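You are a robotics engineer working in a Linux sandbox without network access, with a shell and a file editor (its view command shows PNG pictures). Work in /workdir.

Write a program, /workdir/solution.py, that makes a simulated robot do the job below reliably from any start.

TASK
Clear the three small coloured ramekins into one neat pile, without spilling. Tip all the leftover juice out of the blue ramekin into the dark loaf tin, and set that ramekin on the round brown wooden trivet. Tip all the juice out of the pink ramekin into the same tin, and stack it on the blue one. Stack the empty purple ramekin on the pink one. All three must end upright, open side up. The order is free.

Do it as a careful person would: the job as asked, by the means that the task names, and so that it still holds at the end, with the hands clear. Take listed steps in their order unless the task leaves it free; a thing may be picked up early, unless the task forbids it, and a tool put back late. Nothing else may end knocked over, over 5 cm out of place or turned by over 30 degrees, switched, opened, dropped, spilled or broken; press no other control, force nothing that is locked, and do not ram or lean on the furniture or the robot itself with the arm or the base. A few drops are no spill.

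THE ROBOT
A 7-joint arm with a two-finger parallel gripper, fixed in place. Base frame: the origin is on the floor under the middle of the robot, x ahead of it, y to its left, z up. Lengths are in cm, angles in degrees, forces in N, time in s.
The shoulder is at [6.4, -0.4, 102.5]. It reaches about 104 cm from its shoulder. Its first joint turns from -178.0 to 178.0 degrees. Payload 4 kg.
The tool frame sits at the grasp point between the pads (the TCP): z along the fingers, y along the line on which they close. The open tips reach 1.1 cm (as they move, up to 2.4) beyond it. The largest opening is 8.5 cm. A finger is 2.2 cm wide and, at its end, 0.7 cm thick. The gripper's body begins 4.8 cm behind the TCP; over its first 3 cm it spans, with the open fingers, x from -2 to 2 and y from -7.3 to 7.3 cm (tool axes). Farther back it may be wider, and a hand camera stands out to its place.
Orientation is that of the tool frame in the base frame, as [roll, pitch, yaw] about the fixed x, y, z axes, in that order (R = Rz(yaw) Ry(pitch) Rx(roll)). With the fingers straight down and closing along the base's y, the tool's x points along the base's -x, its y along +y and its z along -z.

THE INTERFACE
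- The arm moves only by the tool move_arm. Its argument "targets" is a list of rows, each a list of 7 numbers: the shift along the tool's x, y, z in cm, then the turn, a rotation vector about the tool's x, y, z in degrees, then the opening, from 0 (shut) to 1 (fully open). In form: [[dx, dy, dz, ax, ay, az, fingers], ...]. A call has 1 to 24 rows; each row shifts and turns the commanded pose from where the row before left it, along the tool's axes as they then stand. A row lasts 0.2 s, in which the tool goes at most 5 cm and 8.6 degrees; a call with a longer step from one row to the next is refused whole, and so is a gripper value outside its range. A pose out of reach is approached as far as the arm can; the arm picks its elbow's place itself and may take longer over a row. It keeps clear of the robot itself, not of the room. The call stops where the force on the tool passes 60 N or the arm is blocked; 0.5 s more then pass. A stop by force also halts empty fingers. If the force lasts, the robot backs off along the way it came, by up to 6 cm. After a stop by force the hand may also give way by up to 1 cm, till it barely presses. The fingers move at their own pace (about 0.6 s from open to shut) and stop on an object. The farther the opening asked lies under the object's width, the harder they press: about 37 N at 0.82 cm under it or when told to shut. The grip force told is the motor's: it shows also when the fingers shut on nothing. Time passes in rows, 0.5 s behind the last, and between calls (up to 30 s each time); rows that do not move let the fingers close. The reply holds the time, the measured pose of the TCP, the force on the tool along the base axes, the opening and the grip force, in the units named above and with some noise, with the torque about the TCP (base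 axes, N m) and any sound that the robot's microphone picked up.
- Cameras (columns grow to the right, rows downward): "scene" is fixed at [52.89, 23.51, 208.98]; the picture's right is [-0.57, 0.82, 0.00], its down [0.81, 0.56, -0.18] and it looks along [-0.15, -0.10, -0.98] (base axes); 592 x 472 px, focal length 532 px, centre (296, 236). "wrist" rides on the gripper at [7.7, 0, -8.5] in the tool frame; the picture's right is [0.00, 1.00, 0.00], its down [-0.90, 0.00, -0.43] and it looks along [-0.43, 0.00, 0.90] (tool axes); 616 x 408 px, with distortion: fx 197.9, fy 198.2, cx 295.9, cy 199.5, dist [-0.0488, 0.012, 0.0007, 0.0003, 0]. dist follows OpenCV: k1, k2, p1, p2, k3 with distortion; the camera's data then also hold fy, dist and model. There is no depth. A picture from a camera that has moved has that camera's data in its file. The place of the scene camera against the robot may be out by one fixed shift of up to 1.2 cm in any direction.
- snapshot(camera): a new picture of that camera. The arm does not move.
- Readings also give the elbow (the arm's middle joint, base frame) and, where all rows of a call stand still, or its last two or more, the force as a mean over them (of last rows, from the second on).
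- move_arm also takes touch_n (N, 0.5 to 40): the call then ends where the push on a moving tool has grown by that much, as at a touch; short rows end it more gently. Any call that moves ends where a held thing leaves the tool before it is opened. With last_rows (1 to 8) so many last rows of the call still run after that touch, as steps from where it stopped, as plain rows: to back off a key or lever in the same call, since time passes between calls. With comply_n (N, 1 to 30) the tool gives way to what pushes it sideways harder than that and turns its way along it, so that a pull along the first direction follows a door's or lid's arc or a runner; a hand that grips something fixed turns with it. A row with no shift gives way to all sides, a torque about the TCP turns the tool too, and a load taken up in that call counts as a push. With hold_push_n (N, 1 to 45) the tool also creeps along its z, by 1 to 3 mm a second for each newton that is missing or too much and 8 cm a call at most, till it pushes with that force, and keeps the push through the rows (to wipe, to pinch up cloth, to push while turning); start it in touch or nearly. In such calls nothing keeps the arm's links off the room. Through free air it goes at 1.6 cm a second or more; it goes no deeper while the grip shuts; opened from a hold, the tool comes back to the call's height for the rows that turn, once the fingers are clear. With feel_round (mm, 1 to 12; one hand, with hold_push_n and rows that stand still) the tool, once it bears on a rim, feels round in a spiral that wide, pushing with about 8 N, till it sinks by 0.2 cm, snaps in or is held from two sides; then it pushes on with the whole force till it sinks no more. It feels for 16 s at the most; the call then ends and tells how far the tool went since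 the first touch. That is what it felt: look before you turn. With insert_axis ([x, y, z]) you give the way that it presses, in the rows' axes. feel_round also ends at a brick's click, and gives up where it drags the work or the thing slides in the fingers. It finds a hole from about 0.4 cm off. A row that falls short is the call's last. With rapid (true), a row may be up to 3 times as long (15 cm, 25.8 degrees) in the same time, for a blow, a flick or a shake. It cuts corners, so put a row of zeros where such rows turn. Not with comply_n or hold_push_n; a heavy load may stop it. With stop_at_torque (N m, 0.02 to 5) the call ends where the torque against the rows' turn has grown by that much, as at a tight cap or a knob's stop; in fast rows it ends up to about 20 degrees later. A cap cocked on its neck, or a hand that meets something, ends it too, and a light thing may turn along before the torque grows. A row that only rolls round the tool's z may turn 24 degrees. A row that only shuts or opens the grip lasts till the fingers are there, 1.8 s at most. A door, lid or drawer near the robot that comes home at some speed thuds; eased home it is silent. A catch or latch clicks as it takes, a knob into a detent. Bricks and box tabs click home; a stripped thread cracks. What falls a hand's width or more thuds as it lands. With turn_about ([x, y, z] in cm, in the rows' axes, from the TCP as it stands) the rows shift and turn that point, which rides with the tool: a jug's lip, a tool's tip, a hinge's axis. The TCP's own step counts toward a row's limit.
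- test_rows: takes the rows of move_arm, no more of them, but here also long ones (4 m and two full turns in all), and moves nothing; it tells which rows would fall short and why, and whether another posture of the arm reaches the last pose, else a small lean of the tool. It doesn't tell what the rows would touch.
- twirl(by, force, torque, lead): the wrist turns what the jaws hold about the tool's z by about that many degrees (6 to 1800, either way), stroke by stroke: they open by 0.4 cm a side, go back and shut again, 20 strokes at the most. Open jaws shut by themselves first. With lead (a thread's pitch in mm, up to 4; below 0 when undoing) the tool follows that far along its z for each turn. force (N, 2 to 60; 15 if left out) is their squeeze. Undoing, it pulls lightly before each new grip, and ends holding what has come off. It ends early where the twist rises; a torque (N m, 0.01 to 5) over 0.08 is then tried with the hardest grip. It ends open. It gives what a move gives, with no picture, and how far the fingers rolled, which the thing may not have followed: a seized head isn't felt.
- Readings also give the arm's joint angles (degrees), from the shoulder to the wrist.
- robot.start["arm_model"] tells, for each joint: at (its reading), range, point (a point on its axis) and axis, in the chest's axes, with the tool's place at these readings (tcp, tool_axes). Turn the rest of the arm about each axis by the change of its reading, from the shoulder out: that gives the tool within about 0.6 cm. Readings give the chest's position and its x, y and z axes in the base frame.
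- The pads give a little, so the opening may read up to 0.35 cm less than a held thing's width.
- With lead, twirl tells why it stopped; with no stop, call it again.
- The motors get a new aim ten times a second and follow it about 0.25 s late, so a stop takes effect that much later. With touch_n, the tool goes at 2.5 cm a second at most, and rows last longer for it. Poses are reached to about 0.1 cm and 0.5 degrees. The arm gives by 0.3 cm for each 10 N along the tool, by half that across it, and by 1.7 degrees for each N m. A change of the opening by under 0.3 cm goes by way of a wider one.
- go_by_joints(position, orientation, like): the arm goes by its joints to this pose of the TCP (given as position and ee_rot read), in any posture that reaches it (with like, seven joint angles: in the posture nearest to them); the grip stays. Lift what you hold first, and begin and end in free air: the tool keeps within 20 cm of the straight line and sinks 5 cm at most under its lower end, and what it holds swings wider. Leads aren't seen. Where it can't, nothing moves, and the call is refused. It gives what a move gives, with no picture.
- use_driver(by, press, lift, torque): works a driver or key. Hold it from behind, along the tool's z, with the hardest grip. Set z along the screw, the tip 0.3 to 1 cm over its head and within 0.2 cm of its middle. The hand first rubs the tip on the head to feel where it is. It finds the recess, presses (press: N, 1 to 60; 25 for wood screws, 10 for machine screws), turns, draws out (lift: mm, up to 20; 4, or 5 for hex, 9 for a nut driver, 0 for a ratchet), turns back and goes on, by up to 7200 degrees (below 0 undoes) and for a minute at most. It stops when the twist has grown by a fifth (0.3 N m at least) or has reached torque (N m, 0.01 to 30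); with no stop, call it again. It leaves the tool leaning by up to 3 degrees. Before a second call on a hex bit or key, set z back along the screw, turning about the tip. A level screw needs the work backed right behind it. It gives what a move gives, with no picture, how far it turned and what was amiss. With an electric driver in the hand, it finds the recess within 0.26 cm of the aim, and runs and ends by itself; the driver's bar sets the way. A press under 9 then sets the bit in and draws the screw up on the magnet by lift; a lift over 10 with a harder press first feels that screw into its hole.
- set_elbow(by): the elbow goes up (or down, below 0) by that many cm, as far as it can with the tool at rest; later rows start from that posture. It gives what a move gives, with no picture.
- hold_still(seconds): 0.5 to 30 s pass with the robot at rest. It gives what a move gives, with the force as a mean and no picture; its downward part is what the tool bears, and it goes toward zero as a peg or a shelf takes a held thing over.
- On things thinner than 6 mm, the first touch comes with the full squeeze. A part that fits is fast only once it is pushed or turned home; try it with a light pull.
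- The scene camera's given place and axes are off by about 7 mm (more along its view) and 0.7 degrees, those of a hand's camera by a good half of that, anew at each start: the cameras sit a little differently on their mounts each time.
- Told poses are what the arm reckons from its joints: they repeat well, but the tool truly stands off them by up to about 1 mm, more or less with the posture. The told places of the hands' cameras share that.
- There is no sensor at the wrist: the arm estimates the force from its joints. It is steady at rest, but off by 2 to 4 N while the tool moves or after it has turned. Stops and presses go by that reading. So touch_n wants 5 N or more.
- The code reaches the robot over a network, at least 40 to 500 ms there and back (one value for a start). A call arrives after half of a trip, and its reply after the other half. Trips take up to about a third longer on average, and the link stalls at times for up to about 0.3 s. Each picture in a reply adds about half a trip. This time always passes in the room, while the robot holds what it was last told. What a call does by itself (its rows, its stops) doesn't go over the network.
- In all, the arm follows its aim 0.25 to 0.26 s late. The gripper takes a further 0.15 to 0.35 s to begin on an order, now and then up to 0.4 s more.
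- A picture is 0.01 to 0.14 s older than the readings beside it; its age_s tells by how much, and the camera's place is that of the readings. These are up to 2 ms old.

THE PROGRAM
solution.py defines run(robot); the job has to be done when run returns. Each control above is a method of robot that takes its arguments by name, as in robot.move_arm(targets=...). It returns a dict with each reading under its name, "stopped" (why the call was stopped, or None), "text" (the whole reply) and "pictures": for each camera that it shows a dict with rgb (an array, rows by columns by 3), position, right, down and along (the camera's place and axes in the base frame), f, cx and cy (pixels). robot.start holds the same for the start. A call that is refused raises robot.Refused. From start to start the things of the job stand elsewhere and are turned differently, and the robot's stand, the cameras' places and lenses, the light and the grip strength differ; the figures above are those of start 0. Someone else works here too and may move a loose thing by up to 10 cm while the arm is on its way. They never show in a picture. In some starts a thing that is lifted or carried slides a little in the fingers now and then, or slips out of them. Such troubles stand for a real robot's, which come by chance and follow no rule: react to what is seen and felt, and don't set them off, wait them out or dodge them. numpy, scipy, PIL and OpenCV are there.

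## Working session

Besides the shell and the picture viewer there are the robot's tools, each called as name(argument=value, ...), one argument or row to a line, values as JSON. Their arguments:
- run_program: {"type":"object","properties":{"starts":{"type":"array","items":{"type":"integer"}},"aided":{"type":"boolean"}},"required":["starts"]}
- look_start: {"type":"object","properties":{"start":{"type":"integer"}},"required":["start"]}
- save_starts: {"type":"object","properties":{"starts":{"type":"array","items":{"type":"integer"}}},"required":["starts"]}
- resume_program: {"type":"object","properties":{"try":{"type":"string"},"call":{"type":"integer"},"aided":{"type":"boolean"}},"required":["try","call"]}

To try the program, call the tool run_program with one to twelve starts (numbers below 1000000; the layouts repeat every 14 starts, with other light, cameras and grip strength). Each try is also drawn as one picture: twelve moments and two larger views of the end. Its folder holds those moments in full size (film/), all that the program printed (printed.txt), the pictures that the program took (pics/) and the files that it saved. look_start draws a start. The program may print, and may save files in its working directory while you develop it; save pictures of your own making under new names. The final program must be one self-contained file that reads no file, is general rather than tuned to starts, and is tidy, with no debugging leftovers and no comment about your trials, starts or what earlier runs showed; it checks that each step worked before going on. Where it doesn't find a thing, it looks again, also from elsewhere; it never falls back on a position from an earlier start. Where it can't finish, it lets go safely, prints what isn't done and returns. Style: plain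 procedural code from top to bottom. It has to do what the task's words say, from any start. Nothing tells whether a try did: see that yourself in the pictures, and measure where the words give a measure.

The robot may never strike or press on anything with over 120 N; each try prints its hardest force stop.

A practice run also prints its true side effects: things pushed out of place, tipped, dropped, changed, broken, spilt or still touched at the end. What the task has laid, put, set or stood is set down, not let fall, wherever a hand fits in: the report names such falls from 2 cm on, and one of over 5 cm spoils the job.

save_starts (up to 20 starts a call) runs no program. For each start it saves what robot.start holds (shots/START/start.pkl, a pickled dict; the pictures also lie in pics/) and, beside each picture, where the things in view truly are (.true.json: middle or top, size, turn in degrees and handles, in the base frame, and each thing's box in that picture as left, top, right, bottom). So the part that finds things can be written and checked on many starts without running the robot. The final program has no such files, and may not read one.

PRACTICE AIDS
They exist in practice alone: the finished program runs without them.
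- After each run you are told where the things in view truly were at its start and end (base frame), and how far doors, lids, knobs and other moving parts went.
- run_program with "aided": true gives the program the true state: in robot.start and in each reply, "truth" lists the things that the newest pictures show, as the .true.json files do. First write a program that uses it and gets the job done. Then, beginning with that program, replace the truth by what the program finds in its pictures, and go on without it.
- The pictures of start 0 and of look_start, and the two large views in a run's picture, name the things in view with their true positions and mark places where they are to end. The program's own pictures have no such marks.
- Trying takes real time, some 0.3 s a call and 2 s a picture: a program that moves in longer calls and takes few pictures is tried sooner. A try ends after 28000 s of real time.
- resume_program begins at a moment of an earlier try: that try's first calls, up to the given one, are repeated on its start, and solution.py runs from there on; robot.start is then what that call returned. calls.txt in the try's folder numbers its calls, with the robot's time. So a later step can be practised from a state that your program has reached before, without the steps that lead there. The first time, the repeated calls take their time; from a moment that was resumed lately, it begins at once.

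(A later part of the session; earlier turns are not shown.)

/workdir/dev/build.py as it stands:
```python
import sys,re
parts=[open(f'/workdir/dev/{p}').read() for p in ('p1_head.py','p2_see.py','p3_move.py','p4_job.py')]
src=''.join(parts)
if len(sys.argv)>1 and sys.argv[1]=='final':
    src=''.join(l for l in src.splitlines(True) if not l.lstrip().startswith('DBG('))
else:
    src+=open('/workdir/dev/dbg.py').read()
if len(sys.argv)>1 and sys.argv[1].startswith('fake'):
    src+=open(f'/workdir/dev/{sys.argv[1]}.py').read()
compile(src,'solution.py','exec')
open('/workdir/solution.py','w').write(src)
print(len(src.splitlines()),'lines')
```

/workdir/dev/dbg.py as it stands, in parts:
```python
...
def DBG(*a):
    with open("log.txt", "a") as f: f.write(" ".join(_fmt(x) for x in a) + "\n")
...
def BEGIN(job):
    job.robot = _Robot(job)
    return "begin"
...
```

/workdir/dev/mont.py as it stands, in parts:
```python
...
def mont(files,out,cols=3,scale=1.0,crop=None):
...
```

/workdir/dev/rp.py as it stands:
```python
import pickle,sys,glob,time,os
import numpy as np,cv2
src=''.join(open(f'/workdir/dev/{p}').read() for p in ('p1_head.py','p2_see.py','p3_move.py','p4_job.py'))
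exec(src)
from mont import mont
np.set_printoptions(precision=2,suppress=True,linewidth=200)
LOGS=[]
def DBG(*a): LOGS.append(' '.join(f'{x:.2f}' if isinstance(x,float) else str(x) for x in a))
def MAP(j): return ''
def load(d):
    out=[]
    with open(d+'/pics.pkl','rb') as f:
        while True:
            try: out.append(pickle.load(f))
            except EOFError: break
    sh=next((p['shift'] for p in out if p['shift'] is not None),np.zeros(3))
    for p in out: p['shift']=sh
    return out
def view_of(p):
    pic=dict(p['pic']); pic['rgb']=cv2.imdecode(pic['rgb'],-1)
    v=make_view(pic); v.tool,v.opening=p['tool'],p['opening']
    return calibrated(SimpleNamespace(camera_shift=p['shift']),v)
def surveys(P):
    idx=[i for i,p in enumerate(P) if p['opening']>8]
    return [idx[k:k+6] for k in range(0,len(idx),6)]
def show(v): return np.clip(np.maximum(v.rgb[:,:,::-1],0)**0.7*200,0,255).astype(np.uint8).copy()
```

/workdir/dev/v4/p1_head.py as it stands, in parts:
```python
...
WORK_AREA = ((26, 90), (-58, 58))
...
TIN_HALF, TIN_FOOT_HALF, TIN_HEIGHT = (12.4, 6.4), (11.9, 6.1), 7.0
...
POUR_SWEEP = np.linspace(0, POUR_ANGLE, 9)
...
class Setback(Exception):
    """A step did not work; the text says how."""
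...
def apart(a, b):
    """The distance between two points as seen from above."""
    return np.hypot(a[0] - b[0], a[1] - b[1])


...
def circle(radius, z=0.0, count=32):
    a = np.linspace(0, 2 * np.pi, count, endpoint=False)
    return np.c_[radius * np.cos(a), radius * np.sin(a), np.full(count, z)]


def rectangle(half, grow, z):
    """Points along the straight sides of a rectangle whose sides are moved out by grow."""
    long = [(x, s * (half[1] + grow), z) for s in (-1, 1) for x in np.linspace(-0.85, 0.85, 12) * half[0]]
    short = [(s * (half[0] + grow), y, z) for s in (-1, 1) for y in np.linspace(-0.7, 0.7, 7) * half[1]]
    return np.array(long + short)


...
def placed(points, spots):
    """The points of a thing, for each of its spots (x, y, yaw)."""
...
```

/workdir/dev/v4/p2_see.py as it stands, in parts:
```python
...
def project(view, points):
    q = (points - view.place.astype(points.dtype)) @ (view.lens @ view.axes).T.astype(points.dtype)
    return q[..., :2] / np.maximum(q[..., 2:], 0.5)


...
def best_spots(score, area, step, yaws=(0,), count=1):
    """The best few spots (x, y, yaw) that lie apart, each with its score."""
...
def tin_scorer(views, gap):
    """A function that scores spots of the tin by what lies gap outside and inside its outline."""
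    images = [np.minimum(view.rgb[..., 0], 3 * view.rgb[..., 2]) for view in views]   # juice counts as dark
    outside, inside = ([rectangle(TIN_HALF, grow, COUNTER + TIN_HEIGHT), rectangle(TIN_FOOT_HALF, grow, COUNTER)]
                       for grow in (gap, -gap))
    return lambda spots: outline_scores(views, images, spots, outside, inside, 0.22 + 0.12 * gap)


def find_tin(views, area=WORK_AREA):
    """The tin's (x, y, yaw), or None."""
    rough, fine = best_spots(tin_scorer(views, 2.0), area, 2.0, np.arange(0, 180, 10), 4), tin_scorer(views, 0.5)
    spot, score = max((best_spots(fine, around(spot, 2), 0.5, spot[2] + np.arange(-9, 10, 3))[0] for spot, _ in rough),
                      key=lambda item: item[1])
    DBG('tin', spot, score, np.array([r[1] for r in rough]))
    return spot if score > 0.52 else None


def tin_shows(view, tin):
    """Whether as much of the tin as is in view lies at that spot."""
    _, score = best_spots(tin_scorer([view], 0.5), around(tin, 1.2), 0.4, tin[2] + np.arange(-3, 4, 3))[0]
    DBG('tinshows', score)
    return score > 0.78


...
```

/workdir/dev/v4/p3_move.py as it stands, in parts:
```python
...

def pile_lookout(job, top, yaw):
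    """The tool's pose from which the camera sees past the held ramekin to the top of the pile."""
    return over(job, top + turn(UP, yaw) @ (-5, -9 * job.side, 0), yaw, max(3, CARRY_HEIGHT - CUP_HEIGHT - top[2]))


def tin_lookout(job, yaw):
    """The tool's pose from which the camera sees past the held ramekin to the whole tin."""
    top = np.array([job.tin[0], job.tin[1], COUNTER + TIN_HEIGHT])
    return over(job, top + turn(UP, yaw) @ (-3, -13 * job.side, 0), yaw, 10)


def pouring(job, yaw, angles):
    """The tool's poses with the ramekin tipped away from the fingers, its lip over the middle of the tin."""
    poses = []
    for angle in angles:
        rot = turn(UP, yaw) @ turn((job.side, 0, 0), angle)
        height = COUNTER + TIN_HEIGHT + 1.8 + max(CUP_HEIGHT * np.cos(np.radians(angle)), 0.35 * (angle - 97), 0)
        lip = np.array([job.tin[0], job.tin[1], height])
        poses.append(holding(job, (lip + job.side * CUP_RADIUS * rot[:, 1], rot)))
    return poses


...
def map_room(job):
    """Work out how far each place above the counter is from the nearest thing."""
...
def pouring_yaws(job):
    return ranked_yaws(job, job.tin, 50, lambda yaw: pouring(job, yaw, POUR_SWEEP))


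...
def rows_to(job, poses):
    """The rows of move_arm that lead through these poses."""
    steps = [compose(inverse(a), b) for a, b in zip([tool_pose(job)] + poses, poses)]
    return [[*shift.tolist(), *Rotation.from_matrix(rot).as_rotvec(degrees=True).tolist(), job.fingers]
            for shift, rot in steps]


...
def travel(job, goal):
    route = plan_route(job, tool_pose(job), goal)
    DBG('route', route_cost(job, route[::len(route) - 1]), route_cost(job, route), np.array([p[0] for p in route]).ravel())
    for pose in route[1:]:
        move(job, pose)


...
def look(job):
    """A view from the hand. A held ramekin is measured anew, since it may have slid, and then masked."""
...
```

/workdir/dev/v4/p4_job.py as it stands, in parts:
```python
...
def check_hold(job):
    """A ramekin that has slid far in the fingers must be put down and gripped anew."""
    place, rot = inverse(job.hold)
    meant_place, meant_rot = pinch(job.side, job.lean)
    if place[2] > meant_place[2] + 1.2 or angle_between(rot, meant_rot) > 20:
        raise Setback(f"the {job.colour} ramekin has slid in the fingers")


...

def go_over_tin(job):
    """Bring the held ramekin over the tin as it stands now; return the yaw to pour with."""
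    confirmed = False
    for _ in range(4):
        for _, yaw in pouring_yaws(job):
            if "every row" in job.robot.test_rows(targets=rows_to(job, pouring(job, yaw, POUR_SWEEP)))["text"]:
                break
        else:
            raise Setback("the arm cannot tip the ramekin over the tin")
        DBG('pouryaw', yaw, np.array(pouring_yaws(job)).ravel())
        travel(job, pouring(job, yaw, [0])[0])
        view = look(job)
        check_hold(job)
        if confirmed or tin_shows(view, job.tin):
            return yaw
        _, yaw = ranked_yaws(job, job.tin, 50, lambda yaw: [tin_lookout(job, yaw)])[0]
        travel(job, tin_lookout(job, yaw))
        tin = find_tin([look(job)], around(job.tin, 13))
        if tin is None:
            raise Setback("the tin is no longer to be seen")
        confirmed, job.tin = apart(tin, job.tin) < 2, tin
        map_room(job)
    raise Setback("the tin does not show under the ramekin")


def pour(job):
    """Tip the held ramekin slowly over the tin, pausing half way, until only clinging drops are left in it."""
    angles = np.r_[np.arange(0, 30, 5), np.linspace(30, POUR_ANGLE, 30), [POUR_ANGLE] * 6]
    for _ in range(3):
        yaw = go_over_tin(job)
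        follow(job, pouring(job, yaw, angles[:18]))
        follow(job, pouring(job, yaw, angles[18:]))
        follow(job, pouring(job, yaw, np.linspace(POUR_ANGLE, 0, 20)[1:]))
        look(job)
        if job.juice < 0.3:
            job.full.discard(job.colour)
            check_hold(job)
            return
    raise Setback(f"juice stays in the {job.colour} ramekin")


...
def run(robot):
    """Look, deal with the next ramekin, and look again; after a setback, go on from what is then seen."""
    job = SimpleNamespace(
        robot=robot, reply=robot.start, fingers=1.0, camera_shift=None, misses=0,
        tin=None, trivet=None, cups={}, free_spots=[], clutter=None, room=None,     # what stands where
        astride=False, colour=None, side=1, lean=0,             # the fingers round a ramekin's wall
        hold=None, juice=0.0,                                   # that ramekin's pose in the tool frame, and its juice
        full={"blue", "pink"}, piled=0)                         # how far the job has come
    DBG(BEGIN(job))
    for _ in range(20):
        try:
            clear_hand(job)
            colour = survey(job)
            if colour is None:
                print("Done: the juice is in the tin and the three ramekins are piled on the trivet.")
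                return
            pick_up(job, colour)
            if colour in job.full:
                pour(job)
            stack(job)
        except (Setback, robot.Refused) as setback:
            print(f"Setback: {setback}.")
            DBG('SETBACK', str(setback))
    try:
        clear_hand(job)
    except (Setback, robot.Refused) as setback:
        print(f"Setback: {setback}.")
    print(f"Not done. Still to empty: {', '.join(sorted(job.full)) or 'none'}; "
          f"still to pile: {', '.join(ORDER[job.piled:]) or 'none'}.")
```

run_program(
  starts=[308,309,311,312,319],
  aided=true,
)

```text
start 308: the program ran to its end; ended at 244 s after 138 calls; force stops 0; side effects: none; picture: runs/022_start308/film.png
truly, at the start (base frame, cm): ramekin middle [71.0, -2.7, 93.3], turned 6.0 degrees; loaf tin middle [43.0, 41.7, 94.5], turned 29.0 degrees; wood slice trivet top [53.0, -32.0, 92.8], turned -90.0 degrees; ramekin middle [39.6, 4.7, 93.3], turned 154.0 degrees; ramekin middle [51.4, -11.2, 93.3], turned -146.0 degrees; orange bottle cap middle [74.3, 12.3, 108.5], turned 178.0 degrees; lid middle [70.3, -13.5, 114.1], turned -152.0 degrees
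truly, at the end (base frame, cm): ramekin middle [53.1, -32.3, 95.1], turned -56.0 degrees; loaf tin middle [43.0, 41.7, 94.5], turned 29.0 degrees; ramekin middle [53.2, -32.5, 99.7], turned 111.0 degrees; ramekin middle [53.3, -32.6, 104.3], turned -144.0 degrees; lid middle [70.3, -13.5, 114.1], turned -152.0 degrees; orange bottle cap middle [74.3, 12.3, 108.5], turned 178.0 degrees; cream carton middle [70.3, -13.5, 102.6], turned -152.0 degrees; orange bottle cap middle [79.0, 18.4, 108.5], turned -128.0 degrees; small milk bottle middle [74.3, 12.3, 100.0], turned 178.0 degrees; small milk bottle middle [79.0, 18.4, 100.0], turned -128.0 degrees; blender speed dial middle [89.1, -27.4, 101.2], turned to 0.0 degrees (shut 0.0, open 170.0); orange bottle cap middle [85.8, 17.2, 94.1], turned -165.0 degrees
truly, parts that move: blender speed dial turns from 0 (shut) to 170 (open) degrees: 0 at the start, 0 to 0 on the way, 0 at the end
Done: the juice is in the tin and the three ramekins are piled on the trivet.

start 309: the program ran to its end; ended at 271 s after 135 calls; force stops 0; side effects: none; picture: runs/022_start309/film.png
truly, at the start (base frame, cm): ramekin middle [71.0, 0.5, 93.3], turned -169.0 degrees; loaf tin middle [64.0, 20.0, 94.5], turned 16.0 degrees; wood slice trivet top [63.0, -32.0, 92.8], turned -90.0 degrees; ramekin middle [52.2, 3.7, 93.3], turned -88.0 degrees; ramekin middle [57.7, -15.3, 93.3], turned 107.0 degrees
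truly, at the end (base frame, cm): ramekin middle [63.2, -32.5, 95.1], turned 132.0 degrees; loaf tin middle [64.0, 20.0, 94.5], turned 16.0 degrees; ramekin middle [63.3, -32.4, 99.7], turned -139.0 degrees; ramekin middle [63.5, -32.4, 104.3], turned 104.0 degrees; lid middle [80.3, -13.5, 114.1], turned -152.0 degrees; cream carton middle [80.3, -13.5, 102.6], turned -152.0 degrees; orange bottle cap middle [84.3, 12.3, 108.5], turned 178.0 degrees; orange bottle cap middle [89.0, 18.3, 108.5], turned -128.0 degrees; small milk bottle middle [84.3, 12.3, 100.0], turned 178.0 degrees; small milk bottle middle [89.0, 18.3, 100.0], turned -128.0 degrees; wood slice trivet middle [63.0, -32.0, 91.9], turned -90.0 degrees
truly, parts that move: blender speed dial turns from 0 (shut) to 170 (open) degrees: 0 at the start, 0 to 0 on the way, 0 at the end
Done: the juice is in the tin and the three ramekins are piled on the trivet.

start 311: the program ran to its end; ended at 381 s after 183 calls; force stops 0; side effects: none; picture: runs/022_start311/film.png
truly, at the start (base frame, cm): ramekin middle [66.2, -2.6, 93.3], turned -167.0 degrees; loaf tin middle [43.2, 28.9, 94.5], turned -35.0 degrees; wood slice trivet top [53.0, -37.0, 92.8], turned -90.0 degrees; ramekin middle [42.1, -6.2, 93.3], turned 111.0 degrees; ramekin middle [44.9, -20.0, 93.3], turned -85.0 degrees; wood slice trivet middle [53.0, -37.0, 91.9], turned -90.0 degrees
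truly, at the end (base frame, cm): ramekin middle [53.0, -37.5, 95.1], turned 88.0 degrees; loaf tin middle [43.2, 28.9, 94.5], turned -35.0 degrees; wood slice trivet top [53.0, -37.0, 92.8], turned -90.0 degrees; ramekin middle [53.1, -37.6, 99.7], turned 117.0 degrees; ramekin middle [53.2, -37.7, 104.3], turned -56.0 degrees; lid middle [70.3, -18.5, 114.1], turned -152.0 degrees; orange bottle cap middle [74.3, 7.3, 108.5], turned 178.0 degrees; orange bottle cap middle [79.0, 13.4, 108.5], turned -128.0 degrees; cream carton middle [70.3, -18.5, 102.6], turned -152.0 degrees; small milk bottle middle [74.3, 7.3, 100.0], turned 178.0 degrees; small milk bottle middle [79.0, 13.4, 100.0], turned -128.0 degrees; orange bottle cap middle [85.8, 12.2, 94.1], turned -165.0 degrees
truly, parts that move: top right drawer unit drawer slides from 0 (shut) to 475 (open) mm: 0 at the start, 0 to 0 on the way, 0 at the end; blender speed dial turns from 0 (shut) to 170 (open) degrees: 0 at the start, 0 to 0 on the way, 0 at the end; second right drawer unit drawer slides from 0 (shut) to 475 (open) mm: 0 at the start, 0 to 0 on the way, 0 at the end
Setback: the tin does not show under the ramekin.
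Done: the juice is in the tin and the three ramekins are piled on the trivet.

start 312: the program ran to its end; ended at 310 s after 162 calls; force stops 0; side effects: none; picture: runs/022_start312/film.png
truly, at the start (base frame, cm): ramekin middle [69.4, -7.1, 93.3], turned -86.0 degrees; loaf tin middle [66.0, 32.7, 94.5], turned 162.0 degrees; wood slice trivet top [63.0, -27.0, 92.8], turned -90.0 degrees; ramekin middle [47.9, 9.6, 93.3], turned -154.0 degrees; ramekin middle [52.6, -7.9, 93.3], turned 174.0 degrees; wood slice trivet middle [63.0, -27.0, 91.9], turned -90.0 degrees
truly, at the end (base frame, cm): ramekin middle [62.9, -27.0, 95.1], turned -96.0 degrees; loaf tin middle [66.0, 32.7, 94.5], turned 162.0 degrees; ramekin middle [62.9, -27.0, 99.7], turned 169.0 degrees; ramekin middle [62.9, -27.0, 104.3], turned -160.0 degrees; lid middle [80.3, -8.5, 114.1], turned -152.0 degrees; cream carton middle [80.3, -8.5, 102.6], turned -152.0 degrees; orange bottle cap middle [84.3, 17.3, 108.5], turned 178.0 degrees; small milk bottle middle [84.3, 17.3, 100.0], turned 178.0 degrees; orange bottle cap middle [89.0, 23.4, 108.5], turned -128.0 degrees; wood slice trivet middle [63.0, -27.0, 91.9], turned -90.0 degrees
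truly, parts that move: top right drawer unit drawer slides from 0 (shut) to 475 (open) mm: 0 at the start, 0 to 0 on the way, 0 at the end; blender speed dial turns from 0 (shut) to 170 (open) degrees: 0 at the start, 0 to 0 on the way, 0 at the end
Setback: the purple ramekin is no longer where it was.
Done: the juice is in the tin and the three ramekins are piled on the trivet.

start 319: the program ran to its end; ended at 271 s after 136 calls; force stops 0; side effects: none; picture: runs/022_start319/film.png
truly, at the start (base frame, cm): ramekin middle [70.6, 7.1, 93.3], turned -11.0 degrees; loaf tin middle [48.4, 30.6, 94.5], turned 171.0 degrees; wood slice trivet top [53.0, -27.0, 92.8], turned -90.0 degrees; ramekin middle [58.4, -11.0, 93.3], turned -166.0 degrees; ramekin middle [44.3, -5.9, 93.3], turned -18.0 degrees; lid middle [70.3, -8.5, 114.1], turned -152.0 degrees; wood slice trivet middle [53.0, -27.0, 91.9], turned -90.0 degrees; cream carton middle [70.3, -8.5, 102.6], turned -152.0 degrees
truly, at the end (base frame, cm): ramekin middle [53.2, -27.3, 95.1], turned -124.0 degrees; loaf tin middle [48.4, 30.6, 94.5], turned 171.0 degrees; ramekin middle [53.2, -27.2, 99.7], turned -173.0 degrees; ramekin middle [53.2, -27.2, 104.3], turned -41.0 degrees; lid middle [70.3, -8.5, 114.1], turned -152.0 degrees; cream carton middle [70.3, -8.5, 102.6], turned -152.0 degrees; orange bottle cap middle [74.3, 17.3, 108.5], turned 178.0 degrees; orange bottle cap middle [79.0, 23.3, 108.5], turned -128.0 degrees; small milk bottle middle [74.3, 17.3, 100.0], turned 178.0 degrees; blender speed dial middle [89.1, -22.4, 101.2], turned to 0.0 degrees (shut 0.0, open 170.0); small milk bottle middle [79.0, 23.3, 100.0], turned -128.0 degrees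; wood slice trivet middle [53.0, -27.0, 91.9], turned -90.0 degrees
truly, parts that move: blender speed dial turns from 0 (shut) to 170 (open) degrees: 0 at the start, 0 to 0 on the way, 0 at the end; top right drawer unit drawer slides from 0 (shut) to 475 (open) mm: 0 at the start, 0 to 0 on the way, 0 at the end; second right drawer unit drawer slides from 0 (shut) to 475 (open) mm: 0 at the start, 0 to 0 on the way, 0 at the end
Done: the juice is in the tin and the three ramekins are piled on the trivet.
```

```bash
cd /workdir && for s in 308 309 311 312 319; do echo == $s; grep "^FAKE\|^tin\|^SETB\|^PIC" runs/022_start$s/log.txt | awk '/^PIC/{p=$2;next}{print p": "$0}' | cut -c1-90; done
```

```text
== 308
5: tin [43.62 41.25 29.  ] 0.75 [0.93 0.9  0.67 0.61]
8: FAKE [43.62 41.25 29.  ] [-9.08  2.81  0.  ]
9: tinshows 0.22
10: tin [43.67 41.81 33.  ] 0.87 [0.79 0.74 0.74 0.74]
11: tinshows 1.00
22: tin [42.88 41.12 30.  ] 0.70 [0.91 0.9  0.85 0.61]
25: FAKE [42.88 41.12 30.  ] [ 4.22 -8.51  0.  ]
26: tinshows 0.22
27: tin [43.97 40.24 29.  ] 0.75 [0.88 0.86 0.79 0.68]
28: tinshows 1.00
39: tin [43.   40.88 31.  ] 0.71 [0.92 0.89 0.86 0.83]
52: tin [43.   40.88 32.  ] 0.70 [0.92 0.89 0.85 0.83]
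== 309
5: tin [64.38 19.62 15.  ] 0.79 [0.98 0.98 0.93 0.86]
8: FAKE [64.38 19.62 15.  ] [-4.43  8.4   0.  ]
9: tinshows 0.28
10: tin [64.07 19.53 16.  ] 1.00 [1. 1. 1. 1.]
11: tinshows 1.00
22: tin [64.25 19.5  15.  ] 0.76 [0.94 0.78 0.7  0.65]
25: FAKE [64.25 19.5  15.  ] [-2.94 -9.04  0.  ]
26: tinshows 0.17
27: tin [63.56 20.34 16.  ] 0.89 [0.99 0.9  0.86 0.69]
28: tinshows 1.00
39: tin [64.5  19.62 15.  ] 0.75 [0.95 0.78 0.7  0.66]
52: tin [64.5  19.62 15.  ] 0.75 [0.95 0.78 0.69 0.65]
== 311
5: tin [ 43.75  28.   145.  ] 0.76 [0.94 0.94 0.59 0.56]
8: FAKE [ 43.75  28.   145.  ] [2.2  9.24 0.  ]
9: tinshows 0.15
10: tin [ 43.58  28.12 145.  ] 0.99 [0.88 0.72 0.72 0.66]
11: tinshows 0.86
22: tin [ 43.  27. 145.] 0.71 [0.94 0.94 0.82 0.63]
25: FAKE [ 43.  27. 145.] [-7.59 -5.72  0.  ]
26: tinshows 0.20
27: tin [21.91 12.66  1.  ] 0.90 [0.9  0.89 0.79 0.77]
28: tinshows 0.25
29: tin [18.91  2.78 95.  ] 0.65 [0.74 0.68 0.65 0.64]
30: tinshows 0.33
31: tin [14.29 -4.09 92.  ] 0.67 [0.79 0.65 0.64 0.59]
32: tinshows 0.26
33: tin [  8.91 -10.59  88.  ] 0.56 [0.71 0.66 0.62 0.6 ]
33: SETBACK the tin does not show under the ramekin
39: tin [ 43.  27. 145.] 0.69 [0.94 0.93 0.82 0.63]
43: tinshows 0.85
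54: tin [ 43.75  28.12 146.  ] 0.70 [0.94 0.83 0.63 0.55]
67: tin [ 43.75  28.12 146.  ] 0.70 [0.95 0.84 0.62 0.54]
== 312
5: tin [ 65.62  32.25 162.  ] 0.81 [1.   0.98 0.98 0.83]
8: FAKE [ 65.62  32.25 162.  ] [-9.2  -2.36  0.  ]
9: tinshows 0.27
10: tin [ 65.3   32.51 162.  ] 1.00 [1.   1.   0.99 0.8 ]
11: tinshows 1.00
22: tin [ 65.62  32.25 162.  ] 0.80 [0.99 0.97 0.94 0.86]
25: FAKE [ 65.62  32.25 162.  ] [ 8.34 -4.55  0.  ]
26: tinshows 0.30
27: tin [63.47 26.83 71.  ] 0.80 [1.   0.93 0.89 0.87]
28: tinshows 0.74
29: tin [ 65.47  32.2  162.  ] 0.81 [0.98 0.93 0.74 0.73]
30: tinshows 0.99
41: tin [ 65.75  32.25 162.  ] 0.79 [0.99 0.97 0.95 0.88]
42: SETBACK the purple ramekin is no longer where it was
48: tin [ 65.62  32.25 162.  ] 0.80 [0.99 0.97 0.95 0.89]
61: tin [ 65.62  32.25 162.  ] 0.79 [0.99 0.97 0.95 0.89]
== 319
5: tin [ 48.62  30.38 171.  ] 0.85 [1.   0.97 0.74 0.53]
8: FAKE [ 48.62  30.38 171.  ] [-4.52 -8.36  0.  ]
9: tinshows 0.33
10: tin [ 48.23  29.52 161.  ] 0.69 [0.92 0.75 0.62 0.59]
11: tinshows 0.88
22: tin [ 48.62  30.5  171.  ] 0.82 [1.   0.99 0.96 0.68]
25: FAKE [ 48.62  30.5  171.  ] [8.85 3.47 0.  ]
26: tinshows 0.17
27: tin [ 48.22  30.09 176.  ] 0.78 [0.93 0.92 0.85 0.76]
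28: tinshows 0.95
39: tin [ 48.62  30.38 171.  ] 0.84 [0.99 0.99 0.95 0.89]
52: tin [ 48.75  31.38 171.  ] 0.83 [1.   0.94 0.89 0.84]
```

```bash
cd /workdir/dev && cat > t31.py <<'E'
import re,glob,json,numpy as np
np.set_printoptions(precision=1,suppress=True,linewidth=200)
num=lambda s:[float(x) for x in re.findall(r'-?\d+\.?\d*',s)]
R={}
for d in glob.glob('../runs/019*')+glob.glob('../runs/020*')+glob.glob('../runs/022*'):
    s=int(d.split('start')[1]); t=next(t for t in json.load(open(f'../shots/{s%14}/pics/000_scene.true.json'))['things'] if t['name']=='loaf tin')
    a=np.radians(t['yaw']); u=np.array([np.cos(a),np.sin(a)]); w=np.array([-u[1],u[0]])
    for l in open(d+'/log.txt'):
        if l.startswith('survey'):
            v=num(l); e=np.array(v[:2])-t['centre'][:2]; R.setdefault(s%14,[]).append([e@u,e@w,(v[2]-t['yaw']+90)%180-90])
for k in sorted(R):
    M=np.array(R[k]); print(k,len(M),'mean',M.mean(0),'maxabs',np.abs(M).max(0))
E
python3 t31.py; python3 - <<'E'
from rp import *
P=load('../runs/022_start311'); ims=[]
for i in range(17,23):
    v=view_of(P[i]); im=show(v)
    for spot,c in (((43,27,145),(0,0,255)),((43.2,28.9,145),(0,255,0))):
        for e in (rectangle(TIN_HALF,0,98),rectangle(TIN_FOOT_HALF,0,91)):
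            for q in project(v,placed(e,spot)[0]): cv2.circle(im,tuple(np.clip(q,-999,999).astype(int).tolist()),1,c,-1)
    ims.append(cv2.resize(im[100:408,0:330],None,fx=1.4,fy=1.4))
mont(ims,'../pics/z.png',3)
E
```

```text
0 17 mean [-0.1 -0.7  1.1] maxabs [0.5 1.1 3. ]
1 14 mean [ 0.1 -0.4 -0.7] maxabs [0.4 0.5 1. ]
2 9 mean [-0.6 -0.2  1.3] maxabs [0.7 0.4 3. ]
3 15 mean [ 0.6 -0.8 -0.6] maxabs [1.  1.7 6. ]
4 13 mean [ 0.2  0.3 -0.2] maxabs [0.3 0.6 1. ]
5 8 mean [-0.4 -0.3 -1.2] maxabs [0.5 0.5 3. ]
6 9 mean [ 0.5 -0.2  0. ] maxabs [0.6 0.3 0. ]
7 9 mean [-0.6  0.4 -0.3] maxabs [0.6 0.4 1. ]
8 9 mean [0.3 0.  0.7] maxabs [0.4 0.7 1. ]
9 10 mean [0.1 0.2 0.5] maxabs [0.5 0.4 1. ]
10 4 mean [ 0.8 -0.3 -0.2] maxabs [0.8 0.3 1. ]
11 19 mean [-0.3  0.2  0.4] maxabs [0.4 0.8 1. ]
13 5 mean [ 0.6 -0.5  0. ] maxabs [0.6 0.6 0. ]
```

View /workdir/pics/z.png

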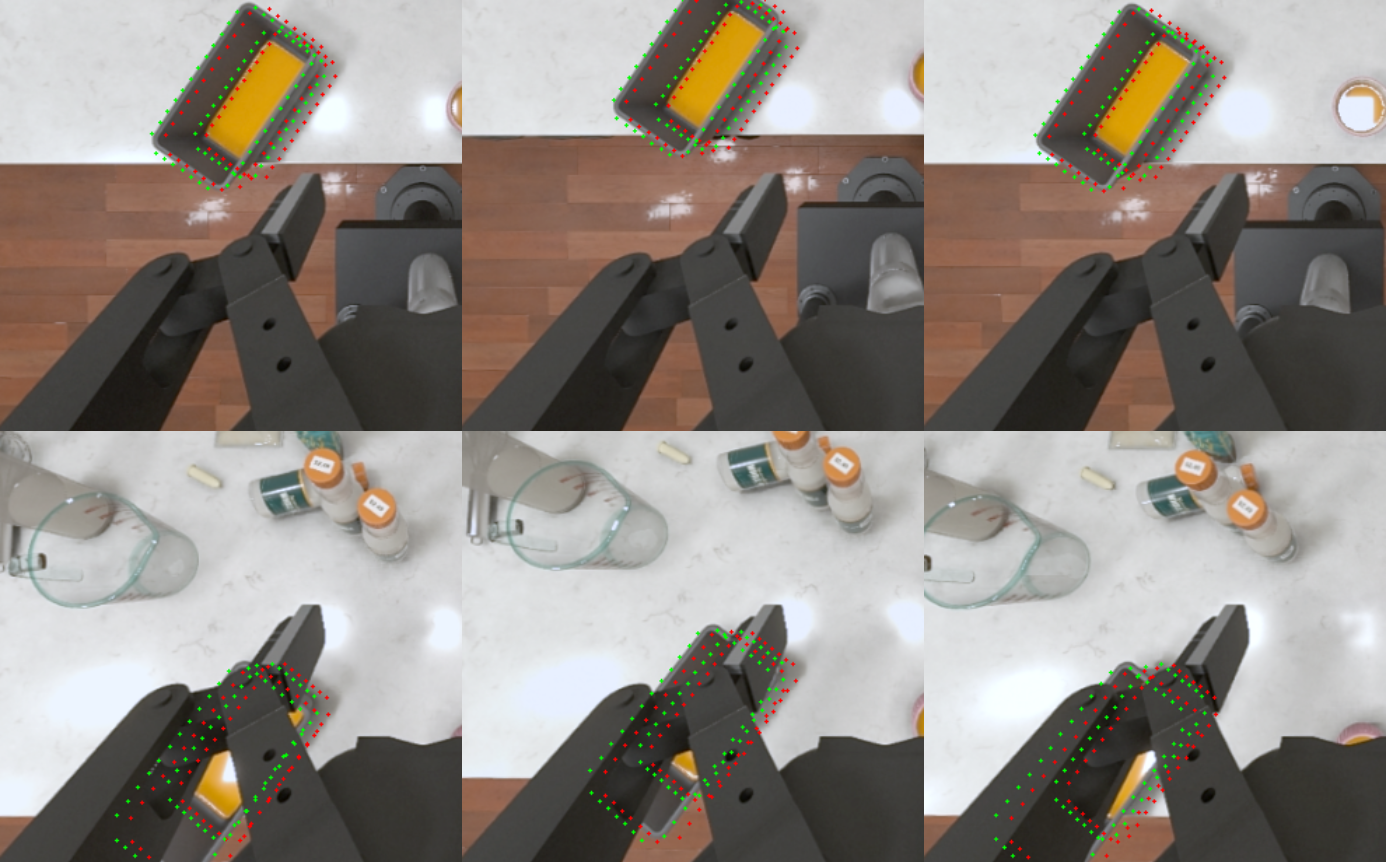

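```bash
cd /workdir/dev && python3 - <<'E'
p=open('p2_see.py').read()
p=p.replace("def find_tin(views, area=WORK_AREA):","def find_tin(views):")
old="    rough, fine = best_spots(tin_scorer(views, 2.0), area, 2.0, np.arange(0, 180, 10), 4), tin_scorer(views, 0.5)\n"
assert old in p
p=p.replace(old,"    rough = best_spots(tin_scorer(views, 2.0), WORK_AREA, 2.0, np.arange(0, 180, 10), 4)\n    fine = tin_scorer(views, 0.5)\n").replace("return score > 0.78","return score > 0.72")
open('p2_see.py','w').write(p)
p=open('p3_move.py').read()
p=p.replace(p[p.index('def tin_lookout('):p.index('def pouring(')],'').replace('pile_lookout','lookout')
open('p3_move.py','w').write(p)
p=open('p4_job.py').read().replace('pile_lookout','lookout')
old=p[p.index('def go_over_tin('):p.index('def pour(')]
new='''def go_over_tin(job):
    """Bring the held ramekin over the tin and see that the tin is still there; return the yaw to pour with."""
    for _, yaw in pouring_yaws(job):
        if "every row" in job.robot.test_rows(targets=rows_to(job, pouring(job, yaw, POUR_SWEEP)))["text"]:
            break
    else:
        raise Setback("the arm cannot tip the ramekin over the tin")
    DBG('pouryaw', yaw, np.array(pouring_yaws(job)).ravel())
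    travel(job, pouring(job, yaw, [0])[0])
    view = look(job)
    check_hold(job)
    confirmed = job.doubted_tin is not None and apart(job.doubted_tin, job.tin) < 2   # by a fresh survey
    job.doubted_tin = None if confirmed or tin_shows(view, job.tin) else job.tin
    if job.doubted_tin is not None:
        raise Setback("the tin does not show under the ramekin")
    return yaw


'''
p=p.replace(old,new)
old=p[p.index('        robot=robot, reply'):p.index('    DBG(BEGIN')]
new='''        robot=robot, reply=robot.start, fingers=1.0, camera_shift=None, misses=0,
        tin=None, doubted_tin=None, trivet=None, cups={},       # what stands where
        free_spots=[], clutter=None, room=None,                 # where there is room
        astride=False, colour=None, side=1, lean=0,             # the fingers round a ramekin's wall
        hold=None, juice=0.0,                                   # that ramekin's pose in the tool frame, and its juice
        full={"blue", "pink"}, piled=0)                         # how far the job has come
'''
open('p4_job.py','w').write(p.replace(old,new))
E
grep -n "lookout" p[1-4]*.py; cat > fake6.py <<'E'

_pick, _N = pick_up, [0]
def pick_up(job, colour):
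    _N[0] += 1
    _pick(job, colour)
    a = np.radians(_N[0] * 137 + job.trivet[0] * 31 + job.trivet[1] * 17)
    d = 9.5 * np.array([np.cos(a), np.sin(a), 0])
    if job.tin is not None and _N[0] == 1:
        DBG('FAKE', job.tin, d)
        job.tin = job.tin + d
    map_room(job)
_shows = tin_shows
def tin_shows(view, tin):
    return _shows(view, tin) and _N[0] < 3
E
cd .. && python3 dev/build.py fake6
```

```text
p3_move.py:30:def lookout(job, top, yaw):
p3_move.py:98:                                                      lookout(job, support, yaw)])
p4_job.py:218:        travel(job, lookout(job, support, yaw))
1006 lines
```

run_program(
  starts=[311,314],
  aided=true,
)

```text
start 311: the program ran to its end; ended at 464 s after 204 calls; force stops 0; side effects: none; picture: runs/023_start311/film.png
truly, at the start (base frame, cm): ramekin middle [66.2, -2.6, 93.3], turned -167.0 degrees; loaf tin middle [43.2, 28.9, 94.5], turned -35.0 degrees; wood slice trivet top [53.0, -37.0, 92.8], turned -90.0 degrees; ramekin middle [42.1, -6.2, 93.3], turned 111.0 degrees; ramekin middle [44.9, -20.0, 93.3], turned -85.0 degrees; wood slice trivet middle [53.0, -37.0, 91.9], turned -90.0 degrees
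truly, at the end (base frame, cm): ramekin middle [53.0, -37.4, 95.1], turned 89.0 degrees; loaf tin middle [43.2, 28.9, 94.5], turned -35.0 degrees; wood slice trivet top [53.0, -37.0, 92.8], turned -90.0 degrees; ramekin middle [53.1, -37.5, 99.7], turned 109.0 degrees; ramekin middle [53.1, -37.6, 104.3], turned -44.0 degrees; lid middle [70.3, -18.5, 114.1], turned -152.0 degrees; orange bottle cap middle [74.3, 7.3, 108.5], turned 178.0 degrees; orange bottle cap middle [79.0, 13.4, 108.5], turned -128.0 degrees; cream carton middle [70.3, -18.5, 102.6], turned -152.0 degrees; small milk bottle middle [74.3, 7.3, 100.0], turned 178.0 degrees; small milk bottle middle [79.0, 13.4, 100.0], turned -128.0 degrees; orange bottle cap middle [85.8, 12.2, 94.1], turned -165.0 degrees
truly, parts that move: top right drawer unit drawer slides from 0 (shut) to 475 (open) mm: 0 at the start, 0 to 0 on the way, 0 at the end; blender speed dial turns from 0 (shut) to 170 (open) degrees: 0 at the start, 0 to 0 on the way, 0 at the end
Setback: the tin does not show under the ramekin.
Setback: the tin does not show under the ramekin.
Setback: the purple ramekin is no longer where it was.
Done: the juice is in the tin and the three ramekins are piled on the trivet.

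start 314: the program ran to its end; ended at 358 s after 189 calls; force stops 0; side effects: none; picture: runs/023_start314/film.png
truly, at the start (base frame, cm): ramekin middle [68.2, -1.5, 93.3], turned 177.0 degrees; loaf tin middle [52.7, 17.5, 94.5], turned -13.0 degrees; wood slice trivet top [63.0, -32.0, 92.8], turned -90.0 degrees; ramekin middle [51.7, 0.4, 93.3], turned -151.0 degrees; ramekin middle [68.4, -15.5, 93.3], turned 63.0 degrees
truly, at the end (base frame, cm): ramekin middle [63.0, -32.3, 95.1], turned 161.0 degrees; loaf tin middle [52.7, 17.5, 94.5], turned -13.0 degrees; ramekin middle [63.0, -32.2, 99.7], turned -168.0 degrees; ramekin middle [63.0, -32.3, 104.3], turned 20.0 degrees; lid middle [80.3, -13.5, 114.1], turned -152.0 degrees; cream carton middle [80.3, -13.5, 102.6], turned -152.0 degrees; orange bottle cap middle [84.3, 12.3, 108.5], turned 178.0 degrees; orange bottle cap middle [89.0, 18.3, 108.5], turned -128.0 degrees; small milk bottle middle [84.3, 12.3, 100.0], turned 178.0 degrees; small milk bottle middle [89.0, 18.3, 100.0], turned -128.0 degrees; wood slice trivet middle [63.0, -32.0, 91.9], turned -90.0 degrees
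truly, parts that move: blender speed dial turns from 0 (shut) to 170 (open) degrees: 0 at the start, 0 to 0 on the way, 0 at the end
Setback: the tin does not show under the ramekin.
Setback: the tin does not show under the ramekin.
Done: the juice is in the tin and the three ramekins are piled on the trivet.
```

```bash
cd /workdir && cp dev/p[1-4]_*.py dev/v4/ && python3 dev/build.py final && awk 'length>120{print FILENAME": "FNR": "length}' solution.py; grep -n "DBG\|open(\|truth" solution.py; grep -n "#" solution.py | cut -c1-150; sed -n '/^def tin_scorer/,/^def find_trivet/p;/^def run/,$p' solution.py
```

```text
935 lines
16:ORDER = ("blue", "pink", "purple")                  # the pile, from the bottom up
22:GLAZE_RADIUS = 4.28                                 # where the colour meets the white inside
23:WALL_RADIUS, WALL_FLARE = 4.15, 4.0                 # the wall where it is pinched
27:# How far a ramekin's x, y, z, its tilts about x and y, and the blur of its rim (pixels) may differ from a guess.
33:POSTURE = (5, -20, 0, 85, 0, 90, 0)                 # joint angles over the near edge of the counter
34:SURVEY_LEAN = 25.0                                  # the hand camera then looks straight down
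35:PINCH_LEANS = (0, 6, 12, 18, 25)                    # straight pads hold best, a leaning hand reaches farther
36:AJAR = 0.3                                          # the opening that fits over a ramekin's wall
37:CARRY_HEIGHT = COUNTER + TIN_HEIGHT + CUP_HEIGHT + 2.4   # of the rim
42:# Balls (x, y, z, radius) in the tool frame that cover the hand, its wrist and its camera.
54:# ---------------------------------------------------------------- geometry
132:# ---------------------------------------------------------------- pictures
203:# ---------------------------------------------------------------- finding things
244:    images = [np.minimum(view.rgb[..., 0], 3 * view.rgb[..., 2]) for view in views]   # juice counts as dark
290:    # The lens blurs a narrow band of colour, which makes it seem to begin early.
423:# ---------------------------------------------------------------- planning
529:            plan.hold = inverse(pinch(side, 0.6 * lean))   # the wall tends to straighten between leaning pads
554:# ---------------------------------------------------------------- moving and looking
639:# ---------------------------------------------------------------- the steps of the job
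696:    if piled > job.piled or (piled and apart(top[0], job.trivet) > 2):   # it fell there, or was pushed aside
701:    for height in np.arange(COUNTER + CUP_HEIGHT + 1, pile_height(3) + 1, 1.5):   # it may rest on another thing
783:    confirmed = job.doubted_tin is not None and apart(job.doubted_tin, job.tin) < 2   # by a fresh survey
912:        tin=None, doubted_tin=None, trivet=None, cups={},       # what stands where
913:        free_spots=[], clutter=None, room=None,                 # where there is room
914:        astride=False, colour=None, side=1, lean=0,             # the fingers round a ramekin's wall
915:        hold=None, juice=0.0,                                   # that ramekin's pose in the tool frame, and its juice
916:        full={"blue", "pink"}, piled=0)                         # how far the job has come
def tin_scorer(views, gap):
    """A function that scores spots of the tin by what lies gap outside and inside its outline."""
    images = [np.minimum(view.rgb[..., 0], 3 * view.rgb[..., 2]) for view in views]   # juice counts as dark
    outside, inside = ([rectangle(TIN_HALF, grow, COUNTER + TIN_HEIGHT), rectangle(TIN_FOOT_HALF, grow, COUNTER)]
                       for grow in (gap, -gap))
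    return lambda spots: outline_scores(views, images, spots, outside, inside, 0.22 + 0.12 * gap)


def find_tin(views):
    """The tin's (x, y, yaw), or None."""
    rough = best_spots(tin_scorer(views, 2.0), WORK_AREA, 2.0, np.arange(0, 180, 10), 4)
    fine = tin_scorer(views, 0.5)
    spot, score = max((best_spots(fine, around(spot, 2), 0.5, spot[2] + np.arange(-9, 10, 3))[0] for spot, _ in rough),
                      key=lambda item: item[1])
    return spot if score > 0.52 else None


def tin_shows(view, tin):
    """Whether as much of the tin as is in view lies at that spot."""
    _, score = best_spots(tin_scorer([view], 0.5), around(tin, 1.2), 0.4, tin[2] + np.arange(-3, 4, 3))[0]
    return score > 0.72


def find_trivet(views, area=WORK_AREA):
def run(robot):
    """Look, deal with the next ramekin, and look again; after a setback, go on from what is then seen."""
    job = SimpleNamespace(
        robot=robot, reply=robot.start, fingers=1.0, camera_shift=None, misses=0,
        tin=None, doubted_tin=None, trivet=None, cups={},       # what stands where
        free_spots=[], clutter=None, room=None,                 # where there is room
        astride=False, colour=None, side=1, lean=0,             # the fingers round a ramekin's wall
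        hold=None, juice=0.0,                                   # that ramekin's pose in the tool frame, and its juice
        full={"blue", "pink"}, piled=0)                         # how far the job has come
    for _ in range(20):
        try:
            clear_hand(job)
            colour = survey(job)
            if colour is None:
                print("Done: the juice is in the tin and the three ramekins are piled on the trivet.")
                return
            pick_up(job, colour)
            if colour in job.full:
                pour(job)
            stack(job)
        except (Setback, robot.Refused) as setback:
            print(f"Setback: {setback}.")
    try:
        clear_hand(job)
    except (Setback, robot.Refused) as setback:
        print(f"Setback: {setback}.")
    print(f"Not done. Still to empty: {', '.join(sorted(job.full)) or 'none'}; "
          f"still to pile: {', '.join(ORDER[job.piled:]) or 'none'}.")
```

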